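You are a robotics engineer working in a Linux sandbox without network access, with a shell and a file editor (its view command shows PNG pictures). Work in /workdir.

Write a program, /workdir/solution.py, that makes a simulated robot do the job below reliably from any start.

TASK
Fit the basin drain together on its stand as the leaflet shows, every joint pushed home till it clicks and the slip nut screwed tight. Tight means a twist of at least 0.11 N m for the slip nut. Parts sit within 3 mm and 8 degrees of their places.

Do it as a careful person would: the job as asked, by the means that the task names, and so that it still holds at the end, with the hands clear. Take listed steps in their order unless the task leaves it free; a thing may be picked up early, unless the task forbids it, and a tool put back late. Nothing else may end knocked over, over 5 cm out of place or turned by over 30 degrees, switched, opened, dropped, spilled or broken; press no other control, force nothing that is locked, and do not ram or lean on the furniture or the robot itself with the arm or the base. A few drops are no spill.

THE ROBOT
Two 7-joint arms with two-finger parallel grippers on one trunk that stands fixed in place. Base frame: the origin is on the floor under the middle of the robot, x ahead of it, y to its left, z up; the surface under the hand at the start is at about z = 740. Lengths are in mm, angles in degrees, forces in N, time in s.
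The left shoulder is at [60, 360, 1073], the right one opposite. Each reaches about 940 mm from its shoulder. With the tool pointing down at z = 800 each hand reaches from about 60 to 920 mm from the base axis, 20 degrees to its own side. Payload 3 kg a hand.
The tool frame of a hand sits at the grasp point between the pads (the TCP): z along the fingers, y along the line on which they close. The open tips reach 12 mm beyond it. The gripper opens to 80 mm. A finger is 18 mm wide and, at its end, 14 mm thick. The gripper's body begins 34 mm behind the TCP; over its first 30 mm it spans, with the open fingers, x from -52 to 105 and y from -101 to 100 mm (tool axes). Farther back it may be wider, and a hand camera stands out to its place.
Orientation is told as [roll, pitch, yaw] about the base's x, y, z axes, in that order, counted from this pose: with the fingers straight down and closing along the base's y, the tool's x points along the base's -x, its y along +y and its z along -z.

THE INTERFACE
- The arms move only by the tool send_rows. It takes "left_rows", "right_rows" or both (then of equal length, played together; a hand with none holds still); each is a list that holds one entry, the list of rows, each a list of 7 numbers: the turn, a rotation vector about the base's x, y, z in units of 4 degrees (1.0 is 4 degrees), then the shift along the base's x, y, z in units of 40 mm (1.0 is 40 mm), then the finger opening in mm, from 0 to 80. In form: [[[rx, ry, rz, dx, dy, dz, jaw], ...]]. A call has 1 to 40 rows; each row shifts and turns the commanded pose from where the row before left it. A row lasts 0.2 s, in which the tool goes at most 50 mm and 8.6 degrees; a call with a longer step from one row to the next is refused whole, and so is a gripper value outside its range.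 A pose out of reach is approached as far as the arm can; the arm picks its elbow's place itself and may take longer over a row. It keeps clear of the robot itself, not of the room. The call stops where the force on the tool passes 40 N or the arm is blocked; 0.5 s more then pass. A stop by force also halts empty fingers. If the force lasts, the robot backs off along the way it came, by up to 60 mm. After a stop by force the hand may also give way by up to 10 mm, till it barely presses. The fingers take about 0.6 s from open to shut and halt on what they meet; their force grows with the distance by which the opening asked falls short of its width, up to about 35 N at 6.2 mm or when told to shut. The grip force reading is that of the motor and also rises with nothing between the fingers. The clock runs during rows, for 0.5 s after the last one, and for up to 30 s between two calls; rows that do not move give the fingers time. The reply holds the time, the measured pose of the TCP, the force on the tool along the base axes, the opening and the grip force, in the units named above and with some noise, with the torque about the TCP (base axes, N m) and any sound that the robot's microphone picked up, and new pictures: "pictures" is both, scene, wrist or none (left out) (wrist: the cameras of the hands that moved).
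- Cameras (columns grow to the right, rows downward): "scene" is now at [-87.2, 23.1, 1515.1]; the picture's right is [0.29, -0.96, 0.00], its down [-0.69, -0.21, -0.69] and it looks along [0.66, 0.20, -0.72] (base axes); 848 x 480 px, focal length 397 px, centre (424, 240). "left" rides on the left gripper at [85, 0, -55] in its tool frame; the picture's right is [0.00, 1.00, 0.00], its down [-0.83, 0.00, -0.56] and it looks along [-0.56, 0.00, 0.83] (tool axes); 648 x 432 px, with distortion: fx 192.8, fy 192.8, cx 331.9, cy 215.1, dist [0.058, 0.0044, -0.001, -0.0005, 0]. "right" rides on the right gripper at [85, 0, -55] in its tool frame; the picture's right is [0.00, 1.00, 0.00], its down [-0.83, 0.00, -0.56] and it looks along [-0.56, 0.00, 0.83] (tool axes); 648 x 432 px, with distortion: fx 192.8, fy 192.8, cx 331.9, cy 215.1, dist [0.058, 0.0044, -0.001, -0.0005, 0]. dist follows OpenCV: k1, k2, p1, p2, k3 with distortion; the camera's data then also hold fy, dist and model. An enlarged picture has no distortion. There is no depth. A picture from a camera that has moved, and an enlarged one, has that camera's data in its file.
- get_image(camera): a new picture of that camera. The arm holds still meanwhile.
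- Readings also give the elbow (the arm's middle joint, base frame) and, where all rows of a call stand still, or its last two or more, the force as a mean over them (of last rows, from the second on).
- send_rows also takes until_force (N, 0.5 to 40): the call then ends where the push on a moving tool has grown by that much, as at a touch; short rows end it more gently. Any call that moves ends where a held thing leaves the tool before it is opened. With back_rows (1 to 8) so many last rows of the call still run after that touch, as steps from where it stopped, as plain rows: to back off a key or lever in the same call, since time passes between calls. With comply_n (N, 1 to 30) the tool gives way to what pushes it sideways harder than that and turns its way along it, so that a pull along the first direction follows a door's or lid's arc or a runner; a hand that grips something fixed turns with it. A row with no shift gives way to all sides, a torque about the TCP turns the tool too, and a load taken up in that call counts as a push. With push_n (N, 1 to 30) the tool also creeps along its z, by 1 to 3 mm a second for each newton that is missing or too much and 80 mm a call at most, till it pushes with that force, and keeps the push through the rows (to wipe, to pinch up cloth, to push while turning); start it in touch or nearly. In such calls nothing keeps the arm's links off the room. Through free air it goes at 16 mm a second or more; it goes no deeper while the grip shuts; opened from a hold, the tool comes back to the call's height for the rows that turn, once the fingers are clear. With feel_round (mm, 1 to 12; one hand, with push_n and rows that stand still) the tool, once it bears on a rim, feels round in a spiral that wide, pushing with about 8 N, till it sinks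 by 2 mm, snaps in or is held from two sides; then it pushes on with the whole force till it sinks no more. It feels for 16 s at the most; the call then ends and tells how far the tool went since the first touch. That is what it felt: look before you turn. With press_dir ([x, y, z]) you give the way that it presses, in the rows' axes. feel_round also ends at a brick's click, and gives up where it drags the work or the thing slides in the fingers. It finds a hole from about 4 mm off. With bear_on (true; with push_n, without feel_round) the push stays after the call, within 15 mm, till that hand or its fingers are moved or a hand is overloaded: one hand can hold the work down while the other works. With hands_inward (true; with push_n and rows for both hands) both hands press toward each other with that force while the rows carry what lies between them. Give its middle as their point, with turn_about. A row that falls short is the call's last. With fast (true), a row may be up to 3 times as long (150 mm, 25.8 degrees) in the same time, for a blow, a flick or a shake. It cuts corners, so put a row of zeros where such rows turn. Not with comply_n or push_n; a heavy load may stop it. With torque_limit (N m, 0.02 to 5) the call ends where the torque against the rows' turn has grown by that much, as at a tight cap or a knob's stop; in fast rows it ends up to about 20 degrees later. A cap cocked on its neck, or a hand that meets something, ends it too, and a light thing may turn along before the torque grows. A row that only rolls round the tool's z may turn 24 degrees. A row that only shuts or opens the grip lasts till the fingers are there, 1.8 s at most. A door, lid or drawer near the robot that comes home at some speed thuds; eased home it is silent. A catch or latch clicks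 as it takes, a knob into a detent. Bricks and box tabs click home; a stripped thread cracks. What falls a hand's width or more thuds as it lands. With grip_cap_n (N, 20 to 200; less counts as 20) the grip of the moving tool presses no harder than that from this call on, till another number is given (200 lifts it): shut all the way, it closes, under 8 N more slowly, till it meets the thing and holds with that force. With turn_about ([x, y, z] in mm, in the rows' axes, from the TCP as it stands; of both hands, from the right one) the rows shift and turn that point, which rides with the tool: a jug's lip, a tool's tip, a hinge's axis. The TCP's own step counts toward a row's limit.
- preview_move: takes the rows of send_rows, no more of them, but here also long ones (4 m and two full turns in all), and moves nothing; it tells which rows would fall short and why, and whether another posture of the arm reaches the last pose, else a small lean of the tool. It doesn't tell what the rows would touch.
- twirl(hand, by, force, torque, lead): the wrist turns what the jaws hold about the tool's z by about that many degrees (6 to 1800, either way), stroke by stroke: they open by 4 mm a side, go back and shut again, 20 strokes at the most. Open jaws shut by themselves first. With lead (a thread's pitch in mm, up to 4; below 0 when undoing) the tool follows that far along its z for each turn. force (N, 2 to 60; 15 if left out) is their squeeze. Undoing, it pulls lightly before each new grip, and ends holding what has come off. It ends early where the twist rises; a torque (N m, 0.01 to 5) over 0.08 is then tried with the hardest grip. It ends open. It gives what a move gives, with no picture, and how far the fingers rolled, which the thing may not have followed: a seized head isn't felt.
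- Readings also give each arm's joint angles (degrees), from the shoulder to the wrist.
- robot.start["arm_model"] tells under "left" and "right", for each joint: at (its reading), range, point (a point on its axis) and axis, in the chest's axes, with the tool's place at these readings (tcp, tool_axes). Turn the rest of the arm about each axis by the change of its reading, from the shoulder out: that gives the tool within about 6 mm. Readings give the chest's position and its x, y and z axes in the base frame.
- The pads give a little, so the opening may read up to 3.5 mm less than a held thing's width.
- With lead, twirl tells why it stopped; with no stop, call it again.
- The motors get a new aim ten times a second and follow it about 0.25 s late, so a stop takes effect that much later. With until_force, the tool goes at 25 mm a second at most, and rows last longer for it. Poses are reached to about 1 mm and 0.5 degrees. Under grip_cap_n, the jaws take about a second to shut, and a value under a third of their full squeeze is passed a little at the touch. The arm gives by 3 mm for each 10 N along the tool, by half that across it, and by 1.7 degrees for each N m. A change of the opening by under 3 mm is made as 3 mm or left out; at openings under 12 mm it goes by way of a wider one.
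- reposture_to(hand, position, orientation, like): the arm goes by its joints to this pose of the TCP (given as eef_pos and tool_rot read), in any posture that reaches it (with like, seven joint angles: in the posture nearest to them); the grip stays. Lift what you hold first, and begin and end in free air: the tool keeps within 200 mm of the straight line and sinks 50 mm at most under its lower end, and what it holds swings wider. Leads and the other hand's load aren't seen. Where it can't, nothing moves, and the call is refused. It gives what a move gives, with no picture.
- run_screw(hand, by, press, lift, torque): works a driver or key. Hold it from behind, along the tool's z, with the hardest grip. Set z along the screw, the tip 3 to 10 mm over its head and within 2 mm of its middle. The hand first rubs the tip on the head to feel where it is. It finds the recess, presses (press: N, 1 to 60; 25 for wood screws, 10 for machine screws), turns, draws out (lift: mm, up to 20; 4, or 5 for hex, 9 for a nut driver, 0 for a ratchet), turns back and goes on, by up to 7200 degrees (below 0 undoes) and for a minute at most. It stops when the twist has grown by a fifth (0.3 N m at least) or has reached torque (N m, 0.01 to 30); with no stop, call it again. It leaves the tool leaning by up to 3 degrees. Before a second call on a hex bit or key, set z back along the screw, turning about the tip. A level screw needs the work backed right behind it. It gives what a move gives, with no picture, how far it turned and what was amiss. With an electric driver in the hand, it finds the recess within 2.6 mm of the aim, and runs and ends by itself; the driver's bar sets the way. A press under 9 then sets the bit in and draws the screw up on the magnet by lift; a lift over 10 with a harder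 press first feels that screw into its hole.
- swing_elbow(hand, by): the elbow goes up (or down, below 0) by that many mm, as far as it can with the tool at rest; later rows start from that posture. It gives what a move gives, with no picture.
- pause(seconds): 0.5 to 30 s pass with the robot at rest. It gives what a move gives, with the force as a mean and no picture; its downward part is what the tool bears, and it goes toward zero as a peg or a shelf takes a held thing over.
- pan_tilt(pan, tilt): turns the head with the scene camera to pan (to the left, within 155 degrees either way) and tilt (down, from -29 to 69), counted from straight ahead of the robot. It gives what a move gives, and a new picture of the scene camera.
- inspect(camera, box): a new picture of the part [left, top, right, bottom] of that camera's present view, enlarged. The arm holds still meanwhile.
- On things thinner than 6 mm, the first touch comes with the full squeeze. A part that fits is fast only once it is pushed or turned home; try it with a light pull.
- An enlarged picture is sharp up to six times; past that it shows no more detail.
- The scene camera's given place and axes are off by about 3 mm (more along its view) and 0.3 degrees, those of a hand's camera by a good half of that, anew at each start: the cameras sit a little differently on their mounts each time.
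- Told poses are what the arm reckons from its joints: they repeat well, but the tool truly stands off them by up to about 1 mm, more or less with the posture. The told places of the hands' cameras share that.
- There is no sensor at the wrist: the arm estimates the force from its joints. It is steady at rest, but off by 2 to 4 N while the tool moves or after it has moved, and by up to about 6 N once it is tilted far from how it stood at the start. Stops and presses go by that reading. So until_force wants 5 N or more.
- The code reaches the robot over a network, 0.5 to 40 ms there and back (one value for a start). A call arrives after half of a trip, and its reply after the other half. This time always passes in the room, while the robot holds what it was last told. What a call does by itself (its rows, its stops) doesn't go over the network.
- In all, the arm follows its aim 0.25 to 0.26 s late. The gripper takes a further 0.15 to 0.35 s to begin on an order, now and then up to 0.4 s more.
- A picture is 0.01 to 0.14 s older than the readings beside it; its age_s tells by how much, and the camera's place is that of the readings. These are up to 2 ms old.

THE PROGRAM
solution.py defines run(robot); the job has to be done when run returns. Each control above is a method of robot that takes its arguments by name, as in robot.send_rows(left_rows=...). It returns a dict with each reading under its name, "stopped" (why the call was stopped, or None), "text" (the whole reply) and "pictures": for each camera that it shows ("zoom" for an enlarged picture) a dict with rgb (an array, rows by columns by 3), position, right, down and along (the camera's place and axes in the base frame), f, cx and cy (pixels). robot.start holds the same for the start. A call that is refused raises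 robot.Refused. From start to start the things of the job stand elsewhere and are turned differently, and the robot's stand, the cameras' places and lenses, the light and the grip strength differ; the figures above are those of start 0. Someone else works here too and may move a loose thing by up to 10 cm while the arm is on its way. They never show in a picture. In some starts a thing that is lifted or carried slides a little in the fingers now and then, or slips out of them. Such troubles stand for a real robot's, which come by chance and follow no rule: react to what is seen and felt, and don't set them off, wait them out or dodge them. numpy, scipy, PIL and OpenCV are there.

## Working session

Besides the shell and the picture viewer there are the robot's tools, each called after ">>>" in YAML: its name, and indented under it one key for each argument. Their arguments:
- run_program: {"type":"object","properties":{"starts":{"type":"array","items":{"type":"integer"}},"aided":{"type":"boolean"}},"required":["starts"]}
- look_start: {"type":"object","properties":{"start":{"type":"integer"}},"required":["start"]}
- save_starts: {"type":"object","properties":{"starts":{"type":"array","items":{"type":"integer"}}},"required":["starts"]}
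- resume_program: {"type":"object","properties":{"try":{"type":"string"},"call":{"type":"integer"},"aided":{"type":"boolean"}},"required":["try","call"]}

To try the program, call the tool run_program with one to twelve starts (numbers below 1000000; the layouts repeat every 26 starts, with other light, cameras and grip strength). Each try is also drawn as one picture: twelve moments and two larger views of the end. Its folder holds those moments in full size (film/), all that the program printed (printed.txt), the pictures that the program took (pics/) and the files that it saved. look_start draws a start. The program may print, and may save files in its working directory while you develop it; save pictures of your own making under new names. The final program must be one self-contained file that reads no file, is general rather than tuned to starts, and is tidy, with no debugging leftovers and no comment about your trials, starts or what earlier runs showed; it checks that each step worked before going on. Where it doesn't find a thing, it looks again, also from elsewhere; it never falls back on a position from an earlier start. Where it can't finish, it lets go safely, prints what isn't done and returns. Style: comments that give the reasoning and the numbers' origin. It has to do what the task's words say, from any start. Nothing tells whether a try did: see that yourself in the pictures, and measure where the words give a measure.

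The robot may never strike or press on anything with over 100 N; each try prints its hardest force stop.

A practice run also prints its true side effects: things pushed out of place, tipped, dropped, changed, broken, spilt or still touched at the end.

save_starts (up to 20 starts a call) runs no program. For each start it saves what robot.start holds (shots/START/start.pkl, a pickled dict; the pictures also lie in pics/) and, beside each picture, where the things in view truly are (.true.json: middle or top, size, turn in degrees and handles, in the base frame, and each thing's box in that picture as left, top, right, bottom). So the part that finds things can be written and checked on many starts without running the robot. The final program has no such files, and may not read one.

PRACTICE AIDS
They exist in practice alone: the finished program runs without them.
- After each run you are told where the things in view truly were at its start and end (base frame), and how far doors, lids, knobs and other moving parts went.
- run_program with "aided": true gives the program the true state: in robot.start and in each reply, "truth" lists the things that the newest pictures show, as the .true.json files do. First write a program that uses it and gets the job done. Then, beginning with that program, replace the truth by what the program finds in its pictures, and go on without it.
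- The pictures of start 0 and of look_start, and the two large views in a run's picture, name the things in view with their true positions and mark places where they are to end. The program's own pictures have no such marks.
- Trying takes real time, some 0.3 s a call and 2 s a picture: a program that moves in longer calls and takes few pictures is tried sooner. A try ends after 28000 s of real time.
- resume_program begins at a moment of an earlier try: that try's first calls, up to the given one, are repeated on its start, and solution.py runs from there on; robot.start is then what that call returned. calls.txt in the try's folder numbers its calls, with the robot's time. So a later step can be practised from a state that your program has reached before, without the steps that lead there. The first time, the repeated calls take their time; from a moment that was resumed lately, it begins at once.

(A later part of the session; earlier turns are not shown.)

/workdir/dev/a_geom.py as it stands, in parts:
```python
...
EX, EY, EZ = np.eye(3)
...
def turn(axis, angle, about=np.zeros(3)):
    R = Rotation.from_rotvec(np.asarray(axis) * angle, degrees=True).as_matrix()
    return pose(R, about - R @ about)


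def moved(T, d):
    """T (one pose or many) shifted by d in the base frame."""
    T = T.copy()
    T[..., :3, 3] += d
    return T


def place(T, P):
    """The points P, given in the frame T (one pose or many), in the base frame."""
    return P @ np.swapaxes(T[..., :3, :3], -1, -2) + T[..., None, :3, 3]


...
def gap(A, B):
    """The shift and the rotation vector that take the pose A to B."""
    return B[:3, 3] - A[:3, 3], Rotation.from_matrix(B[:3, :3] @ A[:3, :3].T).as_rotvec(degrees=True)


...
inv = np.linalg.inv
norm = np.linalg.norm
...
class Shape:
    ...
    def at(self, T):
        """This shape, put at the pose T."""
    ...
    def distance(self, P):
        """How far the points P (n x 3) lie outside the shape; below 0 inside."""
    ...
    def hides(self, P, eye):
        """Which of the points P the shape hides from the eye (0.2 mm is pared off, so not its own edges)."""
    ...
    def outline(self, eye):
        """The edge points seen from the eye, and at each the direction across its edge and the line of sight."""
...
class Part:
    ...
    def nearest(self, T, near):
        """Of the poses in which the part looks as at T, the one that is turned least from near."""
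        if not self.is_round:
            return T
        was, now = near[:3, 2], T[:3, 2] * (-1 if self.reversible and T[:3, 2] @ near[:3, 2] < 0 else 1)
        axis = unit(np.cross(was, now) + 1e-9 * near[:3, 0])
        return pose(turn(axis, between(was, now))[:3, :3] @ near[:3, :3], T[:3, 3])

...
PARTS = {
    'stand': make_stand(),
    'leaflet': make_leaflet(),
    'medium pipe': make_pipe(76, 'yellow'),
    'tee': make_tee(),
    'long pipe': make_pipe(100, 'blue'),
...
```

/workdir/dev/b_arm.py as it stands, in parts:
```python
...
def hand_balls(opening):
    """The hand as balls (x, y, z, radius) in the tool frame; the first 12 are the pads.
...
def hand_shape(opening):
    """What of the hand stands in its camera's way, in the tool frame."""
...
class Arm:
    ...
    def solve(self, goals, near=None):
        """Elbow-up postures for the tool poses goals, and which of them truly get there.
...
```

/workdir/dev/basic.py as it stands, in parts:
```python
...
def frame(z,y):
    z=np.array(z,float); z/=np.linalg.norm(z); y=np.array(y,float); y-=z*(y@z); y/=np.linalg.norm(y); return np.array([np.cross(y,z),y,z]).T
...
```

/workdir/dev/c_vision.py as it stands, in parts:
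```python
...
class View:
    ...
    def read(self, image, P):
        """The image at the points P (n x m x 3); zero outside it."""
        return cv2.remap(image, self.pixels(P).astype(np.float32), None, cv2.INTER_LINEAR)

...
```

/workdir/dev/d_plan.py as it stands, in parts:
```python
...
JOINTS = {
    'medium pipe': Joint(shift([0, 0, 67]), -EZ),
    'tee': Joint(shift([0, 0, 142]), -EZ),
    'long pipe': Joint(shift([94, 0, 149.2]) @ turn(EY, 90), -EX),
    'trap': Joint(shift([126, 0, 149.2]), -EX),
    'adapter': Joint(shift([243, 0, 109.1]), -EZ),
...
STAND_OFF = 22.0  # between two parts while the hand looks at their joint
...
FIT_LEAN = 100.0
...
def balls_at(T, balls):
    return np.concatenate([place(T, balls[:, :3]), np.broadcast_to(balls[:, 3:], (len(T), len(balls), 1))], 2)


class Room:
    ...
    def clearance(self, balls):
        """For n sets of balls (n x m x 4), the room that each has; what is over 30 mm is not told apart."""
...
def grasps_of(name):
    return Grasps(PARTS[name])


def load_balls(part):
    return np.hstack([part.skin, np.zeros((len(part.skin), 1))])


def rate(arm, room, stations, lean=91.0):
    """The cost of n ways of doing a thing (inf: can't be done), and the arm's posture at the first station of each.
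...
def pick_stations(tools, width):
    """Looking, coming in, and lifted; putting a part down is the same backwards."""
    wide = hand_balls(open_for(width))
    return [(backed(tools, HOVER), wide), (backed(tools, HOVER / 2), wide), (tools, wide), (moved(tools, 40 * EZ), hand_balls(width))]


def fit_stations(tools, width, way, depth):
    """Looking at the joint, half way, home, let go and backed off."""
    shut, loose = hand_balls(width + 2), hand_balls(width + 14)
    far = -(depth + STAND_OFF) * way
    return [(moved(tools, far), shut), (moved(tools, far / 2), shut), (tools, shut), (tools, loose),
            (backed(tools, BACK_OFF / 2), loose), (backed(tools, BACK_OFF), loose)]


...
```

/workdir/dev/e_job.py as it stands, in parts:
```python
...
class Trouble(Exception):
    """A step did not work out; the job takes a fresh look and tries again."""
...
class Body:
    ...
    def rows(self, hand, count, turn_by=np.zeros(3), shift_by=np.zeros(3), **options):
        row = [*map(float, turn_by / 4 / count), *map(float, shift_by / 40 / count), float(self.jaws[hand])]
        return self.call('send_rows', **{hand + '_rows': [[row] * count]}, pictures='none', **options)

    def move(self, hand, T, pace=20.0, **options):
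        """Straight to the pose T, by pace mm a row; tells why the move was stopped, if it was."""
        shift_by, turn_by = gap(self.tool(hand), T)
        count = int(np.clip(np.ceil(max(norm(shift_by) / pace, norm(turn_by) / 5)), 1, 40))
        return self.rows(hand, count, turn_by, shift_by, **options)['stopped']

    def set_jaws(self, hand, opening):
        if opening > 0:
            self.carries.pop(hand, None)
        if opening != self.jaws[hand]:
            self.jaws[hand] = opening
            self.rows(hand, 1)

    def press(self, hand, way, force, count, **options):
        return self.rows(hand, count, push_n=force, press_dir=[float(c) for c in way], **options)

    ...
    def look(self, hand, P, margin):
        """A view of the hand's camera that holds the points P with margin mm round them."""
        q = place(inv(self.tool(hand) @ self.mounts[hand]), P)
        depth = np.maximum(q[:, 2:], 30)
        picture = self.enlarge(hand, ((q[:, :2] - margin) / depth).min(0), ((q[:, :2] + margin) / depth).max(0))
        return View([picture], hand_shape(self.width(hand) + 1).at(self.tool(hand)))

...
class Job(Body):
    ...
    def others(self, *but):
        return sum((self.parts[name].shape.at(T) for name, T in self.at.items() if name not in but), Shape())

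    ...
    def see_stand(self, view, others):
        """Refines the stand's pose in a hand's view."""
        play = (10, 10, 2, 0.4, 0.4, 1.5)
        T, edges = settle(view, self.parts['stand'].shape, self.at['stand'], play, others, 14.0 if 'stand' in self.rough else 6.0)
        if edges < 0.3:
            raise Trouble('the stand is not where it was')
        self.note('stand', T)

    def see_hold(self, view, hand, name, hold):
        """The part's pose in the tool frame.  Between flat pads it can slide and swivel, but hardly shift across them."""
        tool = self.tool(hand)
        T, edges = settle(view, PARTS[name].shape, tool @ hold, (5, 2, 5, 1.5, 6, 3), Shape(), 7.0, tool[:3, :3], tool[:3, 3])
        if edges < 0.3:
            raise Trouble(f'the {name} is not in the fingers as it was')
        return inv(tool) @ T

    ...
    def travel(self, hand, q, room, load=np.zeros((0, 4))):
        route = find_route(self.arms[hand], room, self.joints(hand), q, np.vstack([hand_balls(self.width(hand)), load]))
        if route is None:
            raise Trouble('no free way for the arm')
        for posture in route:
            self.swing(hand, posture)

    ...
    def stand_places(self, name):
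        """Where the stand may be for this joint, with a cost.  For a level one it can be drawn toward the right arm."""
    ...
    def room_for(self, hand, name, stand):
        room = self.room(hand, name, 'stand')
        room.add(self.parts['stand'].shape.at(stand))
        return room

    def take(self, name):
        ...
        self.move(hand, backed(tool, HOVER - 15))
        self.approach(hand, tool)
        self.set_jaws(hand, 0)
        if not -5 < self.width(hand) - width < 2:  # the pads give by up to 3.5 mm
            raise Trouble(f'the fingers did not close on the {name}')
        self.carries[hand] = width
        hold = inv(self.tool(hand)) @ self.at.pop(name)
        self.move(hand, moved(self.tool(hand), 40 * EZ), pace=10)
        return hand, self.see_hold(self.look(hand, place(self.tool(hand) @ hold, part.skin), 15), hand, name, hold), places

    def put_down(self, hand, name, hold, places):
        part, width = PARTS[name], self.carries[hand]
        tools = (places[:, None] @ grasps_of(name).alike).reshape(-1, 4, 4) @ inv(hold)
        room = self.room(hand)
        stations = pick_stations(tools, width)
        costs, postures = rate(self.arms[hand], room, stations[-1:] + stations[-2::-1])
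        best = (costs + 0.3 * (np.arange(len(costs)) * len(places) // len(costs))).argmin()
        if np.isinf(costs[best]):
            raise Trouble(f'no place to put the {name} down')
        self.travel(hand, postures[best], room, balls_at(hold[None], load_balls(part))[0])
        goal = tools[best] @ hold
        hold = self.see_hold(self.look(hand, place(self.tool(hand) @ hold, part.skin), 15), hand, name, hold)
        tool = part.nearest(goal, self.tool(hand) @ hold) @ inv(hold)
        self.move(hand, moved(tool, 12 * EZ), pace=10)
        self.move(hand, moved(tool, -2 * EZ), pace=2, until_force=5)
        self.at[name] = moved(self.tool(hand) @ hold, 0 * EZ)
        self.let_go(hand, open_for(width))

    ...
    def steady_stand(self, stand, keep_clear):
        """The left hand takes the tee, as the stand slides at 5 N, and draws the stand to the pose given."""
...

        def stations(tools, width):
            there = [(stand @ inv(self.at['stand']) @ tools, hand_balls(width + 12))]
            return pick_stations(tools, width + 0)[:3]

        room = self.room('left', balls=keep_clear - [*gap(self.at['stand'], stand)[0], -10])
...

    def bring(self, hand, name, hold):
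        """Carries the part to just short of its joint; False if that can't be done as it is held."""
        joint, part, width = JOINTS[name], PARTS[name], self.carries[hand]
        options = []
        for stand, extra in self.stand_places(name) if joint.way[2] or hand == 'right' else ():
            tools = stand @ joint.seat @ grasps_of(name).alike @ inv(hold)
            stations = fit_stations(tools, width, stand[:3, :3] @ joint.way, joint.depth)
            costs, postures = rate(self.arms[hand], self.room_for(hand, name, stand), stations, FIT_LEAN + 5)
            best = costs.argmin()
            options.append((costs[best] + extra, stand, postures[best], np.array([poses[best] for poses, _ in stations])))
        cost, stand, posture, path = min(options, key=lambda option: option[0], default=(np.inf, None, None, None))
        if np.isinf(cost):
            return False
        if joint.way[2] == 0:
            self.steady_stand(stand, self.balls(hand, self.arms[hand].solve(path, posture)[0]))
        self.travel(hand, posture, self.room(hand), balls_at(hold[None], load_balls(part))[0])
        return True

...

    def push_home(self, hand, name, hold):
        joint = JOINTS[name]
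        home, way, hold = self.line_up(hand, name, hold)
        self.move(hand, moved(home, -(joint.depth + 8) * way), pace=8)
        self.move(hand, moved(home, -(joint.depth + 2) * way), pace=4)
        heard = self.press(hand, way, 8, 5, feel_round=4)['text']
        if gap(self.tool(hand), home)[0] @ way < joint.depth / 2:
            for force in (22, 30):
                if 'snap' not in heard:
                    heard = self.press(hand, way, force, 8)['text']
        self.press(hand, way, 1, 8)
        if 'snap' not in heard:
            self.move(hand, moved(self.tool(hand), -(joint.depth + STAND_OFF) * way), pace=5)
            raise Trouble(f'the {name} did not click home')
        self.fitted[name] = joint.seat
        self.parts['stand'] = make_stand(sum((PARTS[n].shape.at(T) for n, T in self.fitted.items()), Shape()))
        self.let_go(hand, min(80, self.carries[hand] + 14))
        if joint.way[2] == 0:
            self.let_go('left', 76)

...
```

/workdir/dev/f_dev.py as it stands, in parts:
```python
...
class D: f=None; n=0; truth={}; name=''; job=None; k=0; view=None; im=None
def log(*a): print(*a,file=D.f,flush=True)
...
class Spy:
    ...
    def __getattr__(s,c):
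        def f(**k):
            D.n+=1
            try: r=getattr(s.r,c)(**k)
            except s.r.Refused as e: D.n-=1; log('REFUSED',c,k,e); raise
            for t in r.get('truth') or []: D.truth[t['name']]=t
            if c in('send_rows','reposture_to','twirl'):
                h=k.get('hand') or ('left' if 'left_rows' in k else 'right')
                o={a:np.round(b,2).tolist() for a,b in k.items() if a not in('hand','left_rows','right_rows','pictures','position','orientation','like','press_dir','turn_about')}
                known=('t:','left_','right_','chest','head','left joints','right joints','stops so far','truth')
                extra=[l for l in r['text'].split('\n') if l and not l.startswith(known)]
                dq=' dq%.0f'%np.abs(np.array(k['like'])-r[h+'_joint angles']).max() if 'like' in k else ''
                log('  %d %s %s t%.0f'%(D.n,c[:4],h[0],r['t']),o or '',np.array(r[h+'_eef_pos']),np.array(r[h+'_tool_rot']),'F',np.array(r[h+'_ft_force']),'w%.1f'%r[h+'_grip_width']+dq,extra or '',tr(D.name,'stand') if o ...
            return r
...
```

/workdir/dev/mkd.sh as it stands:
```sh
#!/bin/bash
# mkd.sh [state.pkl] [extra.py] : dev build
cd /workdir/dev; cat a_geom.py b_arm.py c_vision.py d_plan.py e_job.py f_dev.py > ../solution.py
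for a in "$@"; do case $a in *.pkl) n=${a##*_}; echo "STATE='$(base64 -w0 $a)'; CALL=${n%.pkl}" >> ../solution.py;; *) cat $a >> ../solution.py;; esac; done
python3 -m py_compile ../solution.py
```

View /workdir/runs/012_start18/film.png

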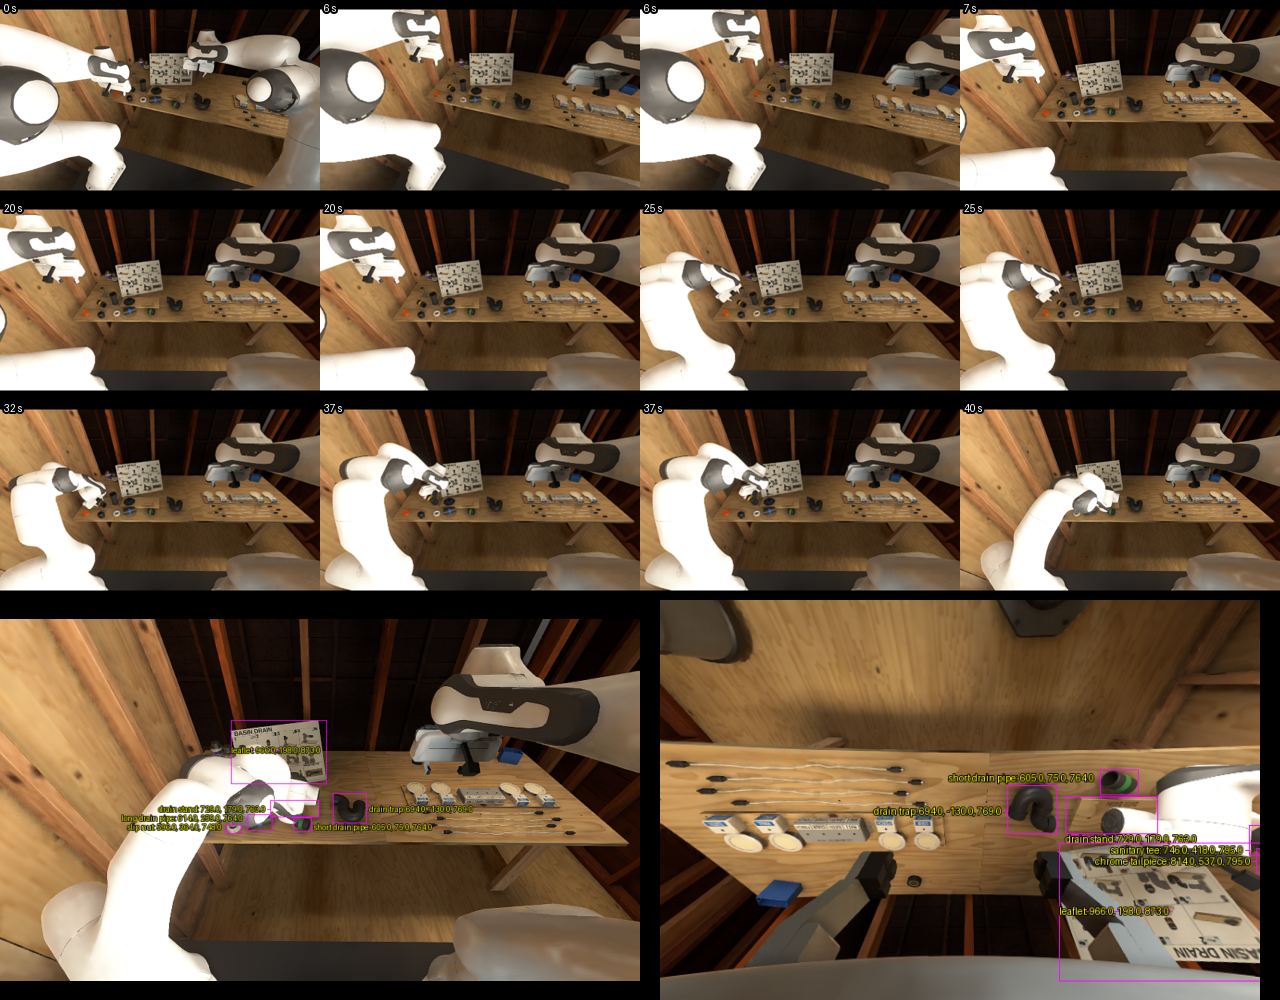

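```bash
cd /workdir/dev; python3 - <<'E'
s=open('e_job.py').read()
old=s[s.index("    def bring(self"):s.index("    def push_home(self")]
new='''    def vantage(self, hand, name, hold, tool, posture):
        """A posture near the tool's pose from which its camera sees the joint past the part and the fingers."""
        width, load = self.carries[hand], PARTS[name].shape.at(hold)
        stand, seated = self.parts['stand'].shape.at(self.at['stand']), PARTS[name].shape.at(self.at['stand'] @ JOINTS[name].seat)
        steps = np.array([tool[:3, :3] @ [0, side, -back] + up * EZ for back in (0, 70, 140) for side in (0, -60, 60, -110, 110) for up in (0, 50)])
        tools = moved(np.tile(tool, (len(steps), 1, 1)), steps)
        balls = np.vstack([hand_balls(width), balls_at(hold[None], load_balls(PARTS[name]))[0] + [0, 0, 0, 8]])
        postures, reached = self.arms[hand].solve(tools, posture)
        room = self.room(hand)
        for s in (0.25, 0.5, 0.75, 1.0):
            reached &= room.clearance(balls_at(moved(tools, (s - 1) * steps), balls)) > 0
        reached &= room.clearance(self.arms[hand].balls(postures)[1]) > 0

        def in_sight(i):
            camera = tools[i] @ self.mounts[hand]
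            P = stand.outline(camera[:3, 3])[0]
            P = P[seated.distance(P) < 35]
            q = place(inv(camera), P)
            seen = (np.abs(q[:, :2]) < q[:, 2:] * [1.3, 0.9]).all(1)
            seen &= ~((hand_shape(width) + load).at(tools[i]) + self.others('stand')).hides(P, camera[:3, 3])
            return seen.mean() - norm(steps[i]) / 600

        return postures[max(np.flatnonzero(reached), key=in_sight, default=0)]

    def bring(self, hand, name, hold):
        """Carries the part to where the hand sees its joint; False if it can't be fitted as it is held."""
        joint, part, width = JOINTS[name], PARTS[name], self.carries[hand]
        options = []
        for stand, extra in self.stand_places(name) if joint.way[2] or hand == 'right' else ():
            tools = stand @ joint.seat @ grasps_of(name).alike @ inv(hold)
            stations = fit_stations(tools, width, stand[:3, :3] @ joint.way, joint.depth)
            costs, postures = rate(self.arms[hand], self.room_for(hand, name, stand), stations, FIT_LEAN + 5)
            best = costs.argmin()
            options.append((costs[best] + extra, stand, postures[best], np.array([poses[best] for poses, _ in stations])))
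        cost, stand, posture, path = min(options, key=lambda option: option[0], default=(np.inf, None, None, None))
        if np.isinf(cost):
            return False
        if joint.way[2] == 0:
            self.steady_stand(stand, self.balls(hand, self.arms[hand].solve(path, posture)[0]))
        posture = self.vantage(hand, name, hold, path[0], posture)
        self.travel(hand, posture, self.room(hand), balls_at(hold[None], load_balls(part))[0])
        return True

    def line_up(self, hand, name, hold):
        """Sees joint and part with one camera held one way, so that its errors cancel; gives the tool's pose at home."""
        joint, part = JOINTS[name], PARTS[name]
        view = self.look(hand, place(self.at['stand'] @ joint.seat, part.skin), 50)
        self.see_stand(view, self.others('stand') + part.shape.at(self.tool(hand) @ hold))
        way = self.at['stand'][:3, :3] @ joint.way
        for _ in range(3):
            home = part.nearest(self.at['stand'] @ joint.seat, self.tool(hand) @ hold) @ inv(hold)
            self.move(hand, moved(home, -(joint.depth + STAND_OFF) * way), pace=12)
            was, hold = hold, self.see_hold(hand, name, hold)
            if norm(gap(was, hold)[0]) < 3 and norm(gap(was, hold)[1]) < 2:
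                return part.nearest(self.at['stand'] @ joint.seat, self.tool(hand) @ hold) @ inv(hold), way, hold
        raise Trouble(f'the {name} does not line up')

'''
s=s.replace(old,new)
s=s.replace('''    def see_hold(self, view, hand, name, hold):
        """The part's pose in the tool frame.  Between flat pads it can slide and swivel, but hardly shift across them."""
        tool = self.tool(hand)
''','''    def see_hold(self, hand, name, hold):
        """The part's pose in the tool frame.  Between flat pads it can slide and swivel, but hardly shift across them."""
        tool = self.tool(hand)
        view = self.look(hand, place(tool @ hold, PARTS[name].skin), 15)
''')
s=s.replace("self.see_hold(self.look(hand, place(self.tool(hand) @ hold, part.skin), 15), hand, name, hold)","self.see_hold(hand, name, hold)")
s=s.replace("self.at[name] = moved(self.tool(hand) @ hold, 0 * EZ)","self.at[name] = self.tool(hand) @ hold")
s=s.replace('''        def stations(tools, width):
            there = [(stand @ inv(self.at['stand']) @ tools, hand_balls(width + 12))]
            return pick_stations(tools, width + 0)[:3]
''','''        def stations(tools, width):
            return pick_stations(tools, width)[:3]
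''')
open('e_job.py','w').write(s)
E
./mkd.sh; cat last.sh
```

```text
#!/bin/bash
d=$(ls -d /workdir/runs/* | tail -1); echo $d; tail -1 $d/calls.txt; cut -c1-${1:-330} $d/printed.txt
```

>>> run_program:
  starts: [18]
  aided: true

```text
start 18: the program ran to its end; ended at 112 s after 61 calls; force stops 0; side effects: drain tee is still touched; picture: runs/013_start18/film.png
truly, at the start (base frame, mm): drain stand middle [729.0, 179.0, 763.0], turned -90.0 degrees; chrome tailpiece middle [814.0, 537.0, 795.0], turned -96.0 degrees; medium drain pipe middle [698.0, 525.0, 764.0], turned -33.0 degrees; sanitary tee middle [746.0, 418.0, 795.0], turned 18.0 degrees; long drain pipe middle [614.0, 259.0, 764.0], turned -156.0 degrees; drain trap middle [694.0, -130.0, 769.0], turned 174.0 degrees; trap adapter middle [568.0, 481.0, 763.0], turned 135.0 degrees; slip nut middle [596.0, 364.0, 748.0], turned -86.0 degrees; short drain pipe middle [605.0, 75.0, 764.0], turned 157.0 degrees; test cap middle [596.0, 626.0, 750.0], turned -115.0 degrees; leaflet middle [966.0, 198.0, 873.0], turned -73.0 degrees
truly, at the end (base frame, mm): drain stand middle [729.0, 181.0, 763.0], turned -91.0 degrees; chrome tailpiece middle [814.0, 537.0, 795.0], turned -96.0 degrees; medium drain pipe middle [730.0, 283.0, 807.0], turned -91.0 degrees; sanitary tee middle [732.0, 266.0, 925.0], turned -89.0 degrees; long drain pipe middle [614.0, 259.0, 764.0], turned -156.0 degrees; drain trap middle [694.0, -130.0, 769.0], turned 174.0 degrees; trap adapter middle [568.0, 481.0, 763.0], turned 135.0 degrees; slip nut middle [596.0, 364.0, 748.0], turned -86.0 degrees; short drain pipe middle [605.0, 75.0, 764.0], turned 157.0 degrees; test cap middle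 [596.0, 626.0, 750.0], turned -115.0 degrees; leaflet middle [966.0, 198.0, 873.0], turned -73.0 degrees
.py", line 1321, in run
    job.fit(name)
    ~~~~~~~^^^^^^
  File "solution.py", line 1385, in fit
    return _fit(self,name)
  File "solution.py", line 1311, in fit
    return self.push_home(hand, name, hold)
           ~~~~~~~~~~~~~~^^^^^^^^^^^^^^^^^^
  File "solution.py", line 1299, in push_home
    raise Trouble(f'the {name} did not click home')
<run_path>.Trouble: the tee did not click home
```

```bash
cd /workdir; cat > dev/lg.sh <<'E'
#!/bin/bash
# lg.sh [pattern-from] : log of the last run from the pattern on
d=${2:-$(ls -d /workdir/runs/* | tail -1)}; echo $d; sed -n "/${1:-=====}/,\$p" $d/log.txt | grep -v '^ *[~^]*$' | grep -v '^  File\|^    ' | cut -c1-${W:-300}
E
chmod +x dev/lg.sh; dev/lg.sh 'plan medium'; ls runs/013_start18
```

```text
/workdir/runs/013_start18
plan medium pipe ('left', 'cost 1.1', 'hold', array([ 0.8,  2.9, 25. ]), 'z', array([-0.3, -1. , -0. ]), 'q', array([ -22.,   35.,    4.,  106.,   19.,   31., -157.]), None) 0.2s
  8 send l t19  [ 450.1  479.9 1170.1] [ 0.   0.1 -0.1] F [-1.  -0.3 -0.6] w67.9  
  9 repo l t22  [ 613.5  516.1 1047.5] [  3.   -8.1 -64.6] F [-1.4  1.1  0.6] w67.9 dq2  
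  10 repo l t24  [702.2 560.3 848.8] [  15.2   -0.1 -122.9] F [1.9 0.1 1.5] w67.9 dq2  
  11 repo l t25  [702.1 560.1 848.9] [  15.2   -0.1 -122.8] F [1.9 0.1 1.5] w67.9 dq2  
search medium pipe m0.75 [697.9 525.6 764. ] err[-0.1  0.6 -0. ] 0.1s
  13 send l t26  [695.  557.2 833.9] [  15.2   -0.1 -122.8] F [1.1 1.2 1.5] w67.9  
  14 send l t29 {'until_force': 14} [711.3 546.7 766.9] [  14.8    0.2 -122.3] F [-0.5  0.2  0.6] w67.9  medi [698, 525, 764] y-33.0 t90 | stan [729, 179, 763] y-90.0 t0
  15 send l t30  [711.3 546.8 767.1] [  14.8    0.2 -122.3] F [-0.6  0.2  0.6] w67.9  
  16 send l t32  [710.5 547.  767.2] [  14.8    0.2 -122.3] F [-0.3  0.6  0.4] w46.1  
  17 send l t33  [710.4 547.  806.4] [  14.7    0.2 -122.3] F [ 0.1  0.8 -1.9] w46.1  
settle medium pipe v018 e0.79 moved [-0.1  0.7  1.8] [-0.4  0.2  0.2] [697.7 526.3 804.9] err[0.7 1.3 1.9] yaw147.7
  19 repo l t35  [ 652.3  530.3 1006.2] [  14.7    0.2 -122.3] F [ 0.9  0.  -1.3] w46.1 dq2  
  20 repo l t37  [593.9 327.3 865.8] [ -33.3   16.2 -121.6] F [ 2.1  0.1 -0.8] w46.1 dq1  
  21 repo l t39  [583.7 174.3 870.8] [-126.2   89.4  128.2] F [-1.   2.5 -2.1] w46.1 dq2  
  22 repo l t40  [583.6 174.1 870.6] [-116.2   89.4  138.3] F [-1.1  2.2 -2.2] w46.1 dq2  
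settle stand v023 e0.62 moved [ 3.3 -0.3  0.7] [-0.1  0.1  0. ] [729.2 178.6 764.1] err[ 0.2 -0.4  1.1] yaw-90.7
  24 send l t44  [730.9 279.4 871.6] [-171.3   89.5   82.9] F [-0.8  0.1  0.4] w46.1  
settle medium pipe v025 e0.80 moved [0.4 0.8 1.6] [ 0.3  0.1 -0. ] [731.6 281.8 849. ] err[-0.4 -2.2  3. ] yaw179.0
  26 send l t45  [730.6 279.7 855.8] [-119.3   89.4  135.1] F [-0.2  0.6  0.3] w46.1  
  27 send l t46  [730.6 278.3 851. ] [ -56.7   89.6 -162.3] F [-0.5  0.7  0.4] w46.1  
  28 send l t49 {'push_n': 8, 'feel_round': 4} [729.8 278.4 834.1] [-107.8   89.6  146.7] F [-0.5  1.6  0.3] w46.1 ['the left tool went since the first touch: [-0.4, 0.1, -14.3]', 'stopped in row 5 (left hand): it sank and bears again, or is held from two sides; the commanded pose is now the measure
  29 send l t51 {'push_n': 22} [729.5 278.  832.5] [-156.9   89.4   97.8] F [-10.9   2.6  21.6] w46.1 ['heard: snap'] medi [731, 282, 807] y-90.0 t0 | stan [730, 180, 763] y-90.0 t0
  30 send l t53 {'push_n': 1} [729.5 278.  832.6] [-154.2   89.5  100.5] F [-3.1  2.4  0.2] w46.1  medi [731, 282, 807] y-90.0 t0 | stan [730, 180, 764] y-90.0 t0
  31 send l t54  [730.4 279.1 832.3] [-108.2   89.5  146.4] F [-0.5  1.3 -1.2] w61.9  
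  32 send l t55  [717.2 230.5 832.5] [-102.5   89.5  152.1] F [-1.   1.9  0. ] w61.9  
===== tee call 32 cpu 12
  33 repo l t56  [702.9 234.1 883.1] [-102.1   89.5  152.4] F [-0.4  0.5  0.4] w61.9 dq0  
  34 repo l t58  [ 596.5  427.7 1037.8] [ 17.5  41.9 -40. ] F [ 0.8 -1.1 -0.8] w61.9 dq2  
  35 repo l t60  [ 450.   479.9 1170.6] [ 0.  -0.1  0.1] F [1.5 0.4 1.2] w61.9 dq1  
plan tee ('left', 'cost 0.0', 'hold', array([ 0.,  0., 56.]), 'z', array([-0., -0., -1.]), 'q', array([ -4.,  30.,  -0.,  97.,  -0.,  53., -77.]), None) 0.4s
  39 send l t64  [ 450.3  479.8 1170.2] [0. 0. 0.] F [1.5 0.7 0.9] w77.0  
  40 repo l t66  [ 610.   463.8 1089.5] [  0.3   0.3 -36.1] F [ 2.   1.5 -0.1] w77.0 dq1  
  41 repo l t68  [732.3 412.3 935.9] [ -0.1   0.4 -72.6] F [0.5 0.4 0.4] w77.0 dq0  
search tee m0.55 [745.5 420.7 795.7] err[-0.5  2.7  0.7] 0.8s
  43 send l t69  [728.4 415.9 921.8] [  0.3  -0.3 -72.4] F [1.  0.  0.7] w77.0  
  44 send l t73 {'until_force': 14} [728.4 415.3 851.4] [  0.3  -0.3 -72.4] F [-0.1 -0.3  0.8] w77.0  tee [746, 418, 795] y18.0 t0 | stan [730, 180, 763] y-90.0 t0
  45 send l t73  [729.5 415.3 851.5] [  0.    0.4 -72.9] F [0.2 0.1 0.4] w77.0  
  46 send l t75  [729.5 415.4 851.6] [  0.    0.4 -72.9] F [0.  0.2 0.4] w56.4  
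  47 send l t76  [729.  415.6 890.9] [  0.    0.4 -72.9] F [ 0.7 -0.4 -1.8] w56.4  
settle tee v048 e0.70 moved [0.2 0.2 1.6] [-0.3  0.4 -0.1] [745.2 421.1 836.4] err[-0.8  2.1  1.4] yaw17.3
  49 repo l t78  [714.2 414.1 940.9] [ -0.1   0.4 -72.9] F [ 0.3  0.7 -0.9] w56.4 dq0  
  50 repo l t80  [ 715.6  224.1 1027.4] [  0.5   0.1 179.2] F [-0.7  1.  -0.2] w56.4 dq0  
  51 repo l t81  [730.5 221.7 977.2] [  0.5   0.1 179.3] F [ 1.1 -1.1 -1.2] w56.4 dq0  
settle stand v052 e0.68 moved [ 2.8  1.  -0.3] [ 0.  -0.5 -0.1] [731.7 179.6 763.8] err[ 1.7 -0.4  0.8] yaw-90.8
  53 send l t83  [731.1 283.7 976.6] [  0.5   0.9 178.8] F [-0.2 -2.1 -1.8] w56.4  
settle tee v054 e0.75 moved [0.7 0.2 0. ] [-0.  0.  0.] [732.4 266.3 922.3] err[ 3.4 -0.7  2.3] yaw-91.0
  55 send l t84  [731.2 282.  961.9] [  0.4   0.9 178.8] F [-1.  -0.4 -0.4] w56.4  
  56 send l t85  [731.2 281.9 956.7] [  0.9   0.9 179.3] F [-1.  -0.1 -0.4] w56.4  
  57 send l t103 {'push_n': 8, 'feel_round': 4} [735.1 283.2 939. ] [   0.5    1.  -179.7] F [-3.7  0.2  6.9] w56.4 ['the left tool went since the first touch: [2.8, 1.5, -0.5]'] tee [732, 267, 884] y-89.0 t2 | stan [729, 181, 763] y-91.0 t0
  58 send l t105 {'push_n': 22} [736.8 283.1 938.4] [   0.6    1.6 -179.8] F [-3.4  0.3 21. ] w56.4  tee [733, 266, 883] y-89.0 t3 | stan [729, 181, 763] y-91.0 t0
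  59 send l t108 {'push_n': 30} [737.1 283.  937.9] [   0.6    1.8 -179.7] F [-5.9  0.8 29.9] w56.4  tee [733, 266, 883] y-89.0 t3 | stan [729, 181, 763] y-91.0 t0
  60 send l t110 {'push_n': 1} [735.4 283.1 940.3] [   0.8    1.  -179.7] F [ 1.1  1.1 -0.9] w56.4  tee [732, 266, 885] y-89.0 t2 | stan [729, 181, 763] y-91.0 t0
  61 send l t112  [735.6 283.  980.4] [   0.8    1.  -179.7] F [ 2.1 -0.6 -2.4] w56.4  
Traceback (most recent call last):
<run_path>.Trouble: the tee did not click home
cpu 15
calls.txt
film
film.png
log.txt
pics
printed.txt
solution.py
state_0.pkl
state_32.pkl
v007.jpg
v012.jpg
v018.jpg
v023.jpg
v025.jpg
v042.jpg
v048.jpg
v052.jpg
v054.jpg
```

```bash
cd /workdir/dev; cat > x.py <<'E'
def _run(robot):
    j=Job(robot); D.name='tee'; h='left'; j.jaws[h]=0
    T=j.tool(h)
    j.move(h,moved(T,-22*EZ),pace=2,until_force=6)
    for f in (10,16,22,30):
        if 'snap' in j.press(h,-EZ,f,8)['text']: break
    j.press(h,-EZ,1,8)
    j.set_jaws(h,72); j.rows(h,3,until_force=20)
E
./mkd.sh ../runs/013_start18/state_32.pkl x.py; sed -n 55,60p ../runs/013_start18/calls.txt | cut -c1-200
```

```text
55 84.2 s send_rows
56 85.2 s send_rows
57 103.3 s send_rows
58 105.4 s send_rows
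59 107.5 s send_rows
60 109.7 s send_rows
```

>>> resume_program:
  try: "013_start18"
  call: 56
  aided: true

```text
start 18: the program ran to its end; ended at 101 s after 8 calls; force stops 0; side effects: none; picture: runs/014_start18/film.png
truly, at the start (base frame, mm): drain stand middle [729.0, 179.0, 763.0], turned -90.0 degrees; chrome tailpiece middle [814.0, 537.0, 795.0], turned -96.0 degrees; medium drain pipe middle [698.0, 525.0, 764.0], turned -33.0 degrees; sanitary tee middle [746.0, 418.0, 795.0], turned 18.0 degrees; long drain pipe middle [614.0, 259.0, 764.0], turned -156.0 degrees; drain trap middle [694.0, -130.0, 769.0], turned 174.0 degrees; trap adapter middle [568.0, 481.0, 763.0], turned 135.0 degrees; slip nut middle [596.0, 364.0, 748.0], turned -86.0 degrees; short drain pipe middle [605.0, 75.0, 764.0], turned 157.0 degrees; test cap middle [596.0, 626.0, 750.0], turned -115.0 degrees; leaflet middle [966.0, 198.0, 873.0], turned -73.0 degrees
truly, at the end (base frame, mm): drain stand middle [730.0, 180.0, 763.0], turned -90.0 degrees; chrome tailpiece middle [814.0, 537.0, 795.0], turned -96.0 degrees; medium drain pipe middle [731.0, 282.0, 807.0], turned -90.0 degrees; sanitary tee middle [731.0, 265.0, 882.0], turned -90.0 degrees; long drain pipe middle [614.0, 259.0, 764.0], turned -156.0 degrees; drain trap middle [694.0, -130.0, 769.0], turned 174.0 degrees; trap adapter middle [568.0, 481.0, 763.0], turned 135.0 degrees; slip nut middle [596.0, 364.0, 748.0], turned -86.0 degrees; short drain pipe middle [605.0, 75.0, 764.0], turned 157.0 degrees; test cap middle [596.0, 626.0, 750.0], turned -115.0 degrees; leaflet middle [966.0, 198.0, 873.0], turned -73.0 degrees
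```

```bash
cd /workdir; dev/lg.sh .
```

```text
/workdir/runs/014_start18
  33 send l t88 {'until_force': 6} [731.5 282.4 939.9] [  0.8   0.9 179.3] F [ 0.6 -0.2  2.2] w56.4 ["stopped in row 11 (left hand): the force on the tool changed by as much as was asked; the commanded pose now lies on the row's line, as far along as the tool got"] tee [730, 265, 884] y-90.0 t1 | st
  34 send l t90 {'push_n': 10} [731.9 282.1 939.5] [  0.6   1.1 179.3] F [ 0.9 -0.4  8.7] w56.4  tee [730, 265, 883] y-90.0 t0 | stan [730, 180, 763] y-90.0 t0
  35 send l t92 {'push_n': 16} [732.7 281.6 939.4] [  0.6   1.2 179.3] F [ 0.3 -0.2 14.8] w56.4  tee [731, 265, 883] y-90.0 t0 | stan [730, 180, 763] y-90.0 t0
  36 send l t94 {'push_n': 22} [733.3 281.8 939.2] [  0.7   1.4 179.4] F [-0.9  0.2 20.8] w56.4  tee [731, 265, 883] y-90.0 t0 | stan [730, 180, 763] y-90.0 t0
  37 send l t96 {'push_n': 30} [732.9 281.7 937.2] [  0.6   1.5 179.4] F [-4.2  0.9 28.6] w56.4 ['heard: snap'] tee [731, 265, 882] y-90.0 t0 | stan [730, 180, 763] y-90.0 t0
  38 send l t98 {'push_n': 1} [732.  281.8 937.3] [  0.6   1.1 179.3] F [ 3.6 -0.6  0.6] w56.4  tee [730, 265, 882] y-90.0 t0 | stan [730, 180, 764] y-90.0 t0
  39 send l t100  [730.9 281.7 937.4] [  0.6   0.5 179.3] F [ 1.4 -0.7  1. ] w72.5  
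  40 send l t101 {'until_force': 20} [731.  281.7 937.4] [  0.6   0.6 179.3] F [ 1.4 -0.7  1. ] w72.5  tee [731, 265, 882] y-90.0 t0 | stan [730, 180, 763] y-90.0 t0
cpu 0
```

```bash
cd /workdir/dev; cat > x.py <<'E'
def _run(robot):
    j=Job(robot); D.name='tee'; h='left'; j.jaws[h]=0
    T=j.tool(h); T=turn(EZ,5,T[:3,3])@T; j.move(h,T)
    j.move(h,moved(T,-22*EZ),pace=2,until_force=6)
    for f in (16,30):
        if 'snap' in j.press(h,-EZ,f,8)['text']: break
    j.press(h,-EZ,1,8)
    j.set_jaws(h,72); j.rows(h,3,until_force=20)
    log(D.truth['sanitary tee']); log(D.truth['drain stand'])
E
./mkd.sh ../runs/013_start18/state_32.pkl x.py
```

```text
(no output)
```

>>> resume_program:
  try: "013_start18"
  call: 56
  aided: true

```text
start 18: the program ran to its end; ended at 97 s after 7 calls; force stops 0; side effects: none; picture: runs/015_start18/film.png
truly, at the start (base frame, mm): drain stand middle [729.0, 179.0, 763.0], turned -90.0 degrees; chrome tailpiece middle [814.0, 537.0, 795.0], turned -96.0 degrees; medium drain pipe middle [698.0, 525.0, 764.0], turned -33.0 degrees; sanitary tee middle [746.0, 418.0, 795.0], turned 18.0 degrees; long drain pipe middle [614.0, 259.0, 764.0], turned -156.0 degrees; drain trap middle [694.0, -130.0, 769.0], turned 174.0 degrees; trap adapter middle [568.0, 481.0, 763.0], turned 135.0 degrees; slip nut middle [596.0, 364.0, 748.0], turned -86.0 degrees; short drain pipe middle [605.0, 75.0, 764.0], turned 157.0 degrees; test cap middle [596.0, 626.0, 750.0], turned -115.0 degrees; leaflet middle [966.0, 198.0, 873.0], turned -73.0 degrees
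truly, at the end (base frame, mm): drain stand middle [730.0, 180.0, 763.0], turned -90.0 degrees; chrome tailpiece middle [814.0, 537.0, 795.0], turned -96.0 degrees; medium drain pipe middle [731.0, 282.0, 807.0], turned -90.0 degrees; sanitary tee middle [732.0, 265.0, 882.0], turned -85.0 degrees; long drain pipe middle [614.0, 259.0, 764.0], turned -156.0 degrees; drain trap middle [694.0, -130.0, 769.0], turned 174.0 degrees; trap adapter middle [568.0, 481.0, 763.0], turned 135.0 degrees; slip nut middle [596.0, 364.0, 748.0], turned -86.0 degrees; short drain pipe middle [605.0, 75.0, 764.0], turned 157.0 degrees; test cap middle [596.0, 626.0, 750.0], turned -115.0 degrees; leaflet middle [966.0, 198.0, 873.0], turned -73.0 degrees
```

```bash
cd /workdir; W=400 dev/lg.sh .
```

```text
/workdir/runs/015_start18
  33 send l t86  [731.3 282.1 956.4] [   0.9    0.9 -175.7] F [-0.7 -0.5  0.3] w56.4  
  34 send l t89 {'until_force': 6} [732.  282.1 940. ] [   0.8    0.9 -175.7] F [ 0.  -0.2  1.7] w56.4 ["stopped in row 11 (left hand): the force on the tool changed by as much as was asked; the commanded pose now lies on the row's line, as far along as the tool got"] tee [732, 265, 884] y-85.0 t0 | stan [730, 180, 763] y-90.0 t0
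  35 send l t91 {'push_n': 16} [733.  281.8 939.7] [   0.5    1.  -175.7] F [-1.5  0.4 15.6] w56.4  tee [732, 265, 883] y-85.0 t0 | stan [730, 180, 763] y-90.0 t0
  36 send l t93 {'push_n': 30} [732.8 282.  937.2] [   0.6    1.4 -175.7] F [-3.7  0.6 28.3] w56.4 ['heard: snap'] tee [732, 265, 882] y-85.0 t0 | stan [730, 180, 763] y-90.0 t0
  37 send l t95 {'push_n': 1} [732.6 282.  937.2] [   0.6    0.9 -175.7] F [ 3.6 -0.8  0.5] w56.4  tee [732, 265, 882] y-85.0 t0 | stan [730, 180, 764] y-90.0 t0
  38 send l t96  [731.5 282.  937.3] [   0.6    0.9 -175.7] F [ 1.1 -1.   0.7] w72.5  
  39 send l t97 {'until_force': 20} [731.6 282.  937.4] [   0.6    0.9 -175.7] F [ 1.  -1.   0.7] w72.5  tee [732, 265, 882] y-85.0 t0 | stan [730, 180, 763] y-90.0 t0
{'name': 'sanitary tee', 'centre': [732.0, 265.0, 882.0], 'size': [90.0, 57.0, 110.0], 'yaw': -85.0, 'tilt': 0, 'foot_top_z': [827.0, 937.0]}
{'name': 'drain stand', 'centre': [730.0, 180.0, 763.0], 'size': [345.0, 130.0, 47.0], 'yaw': -90.0, 'tilt': 0, 'foot_top_z': [740.0, 787.0]}
cpu 0
```

```bash
cd /workdir/dev
python3 - <<'E'
s=open('e_job.py').read()
old=s[s.index("    def push_home(self"):s.index("        self.fitted[name] = joint.seat")]
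new='''    def push_home(self, hand, name, hold):
        joint = JOINTS[name]
        home, way, hold = self.line_up(hand, name, hold)
        self.move(hand, moved(home, -(joint.depth + 8) * way), pace=8)
        self.move(hand, moved(home, -(joint.depth + 5) * way))
        heard = ''
        self.move(hand, moved(home, 3 * way), pace=2, until_force=6)
        if gap(self.tool(hand), home)[0] @ way > joint.depth / 2:  # it stands on the rim
            heard = self.press(hand, way, 8, 5, feel_round=4)['text']
        if gap(self.tool(hand), home)[0] @ way < joint.depth / 2:
            for force in (18, 30, 30):
                if 'snap' not in heard:
                    heard = self.press(hand, way, force, 8)['text']
        self.press(hand, way, 1, 8)
        if 'snap' not in heard:
            self.move(hand, moved(self.tool(hand), -(joint.depth + STAND_OFF) * way), pace=5)
            raise Trouble(f'the {name} did not click home')
'''
s=s.replace(old,new)
open('e_job.py','w').write(s)
s=open('f_dev.py').read()
s=s.replace("extra=[l for l in","extra=[l.replace('the force on the tool changed by as much as was asked','FORCE').split('; the commanded')[0] for l in")
open('f_dev.py','w').write(s)
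E
./mkd.sh ../runs/013_start18/state_32.pkl
```

```text
(no output)
```

>>> resume_program:
  try: "013_start18"
  call: 32
  aided: true

```text
start 18: the program ran to its end; ended at 324 s after 175 calls; force stops 0; side effects: drain tail is still touched; picture: runs/016_start18/film.png
truly, at the start (base frame, mm): drain stand middle [729.0, 179.0, 763.0], turned -90.0 degrees; chrome tailpiece middle [814.0, 537.0, 795.0], turned -96.0 degrees; medium drain pipe middle [698.0, 525.0, 764.0], turned -33.0 degrees; sanitary tee middle [746.0, 418.0, 795.0], turned 18.0 degrees; long drain pipe middle [614.0, 259.0, 764.0], turned -156.0 degrees; drain trap middle [694.0, -130.0, 769.0], turned 174.0 degrees; trap adapter middle [568.0, 481.0, 763.0], turned 135.0 degrees; slip nut middle [596.0, 364.0, 748.0], turned -86.0 degrees; short drain pipe middle [605.0, 75.0, 764.0], turned 157.0 degrees; test cap middle [596.0, 626.0, 750.0], turned -115.0 degrees; leaflet middle [966.0, 198.0, 873.0], turned -73.0 degrees
truly, at the end (base frame, mm): drain stand middle [732.0, 184.0, 763.0], turned -91.0 degrees; chrome tailpiece middle [732.0, 40.0, 973.0], turned 56.0 degrees; medium drain pipe middle [733.0, 286.0, 807.0], turned -91.0 degrees; sanitary tee middle [733.0, 269.0, 882.0], turned -90.0 degrees; long drain pipe middle [733.0, 192.0, 889.0], turned -180.0 degrees; drain trap middle [733.0, 87.0, 839.0], turned 7.0 degrees; trap adapter middle [733.0, 42.0, 872.0], turned 167.0 degrees; slip nut middle [596.0, 364.0, 748.0], turned -86.0 degrees; short drain pipe middle [605.0, 75.0, 764.0], turned 157.0 degrees; test cap middle [596.0, 626.0, 750.0], turned -115.0 degrees; leaflet middle [966.0, 198.0, 873.0], turned -73.0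 degrees
line 1324, in run
    job.fit(name)
    ~~~~~~~^^^^^^
  File "solution.py", line 1388, in fit
    return _fit(self,name)
  File "solution.py", line 1314, in fit
    return self.push_home(hand, name, hold)
           ~~~~~~~~~~~~~~^^^^^^^^^^^^^^^^^^
  File "solution.py", line 1302, in push_home
    raise Trouble(f'the {name} did not click home')
<run_path>.Trouble: the tailpiece did not click home
```

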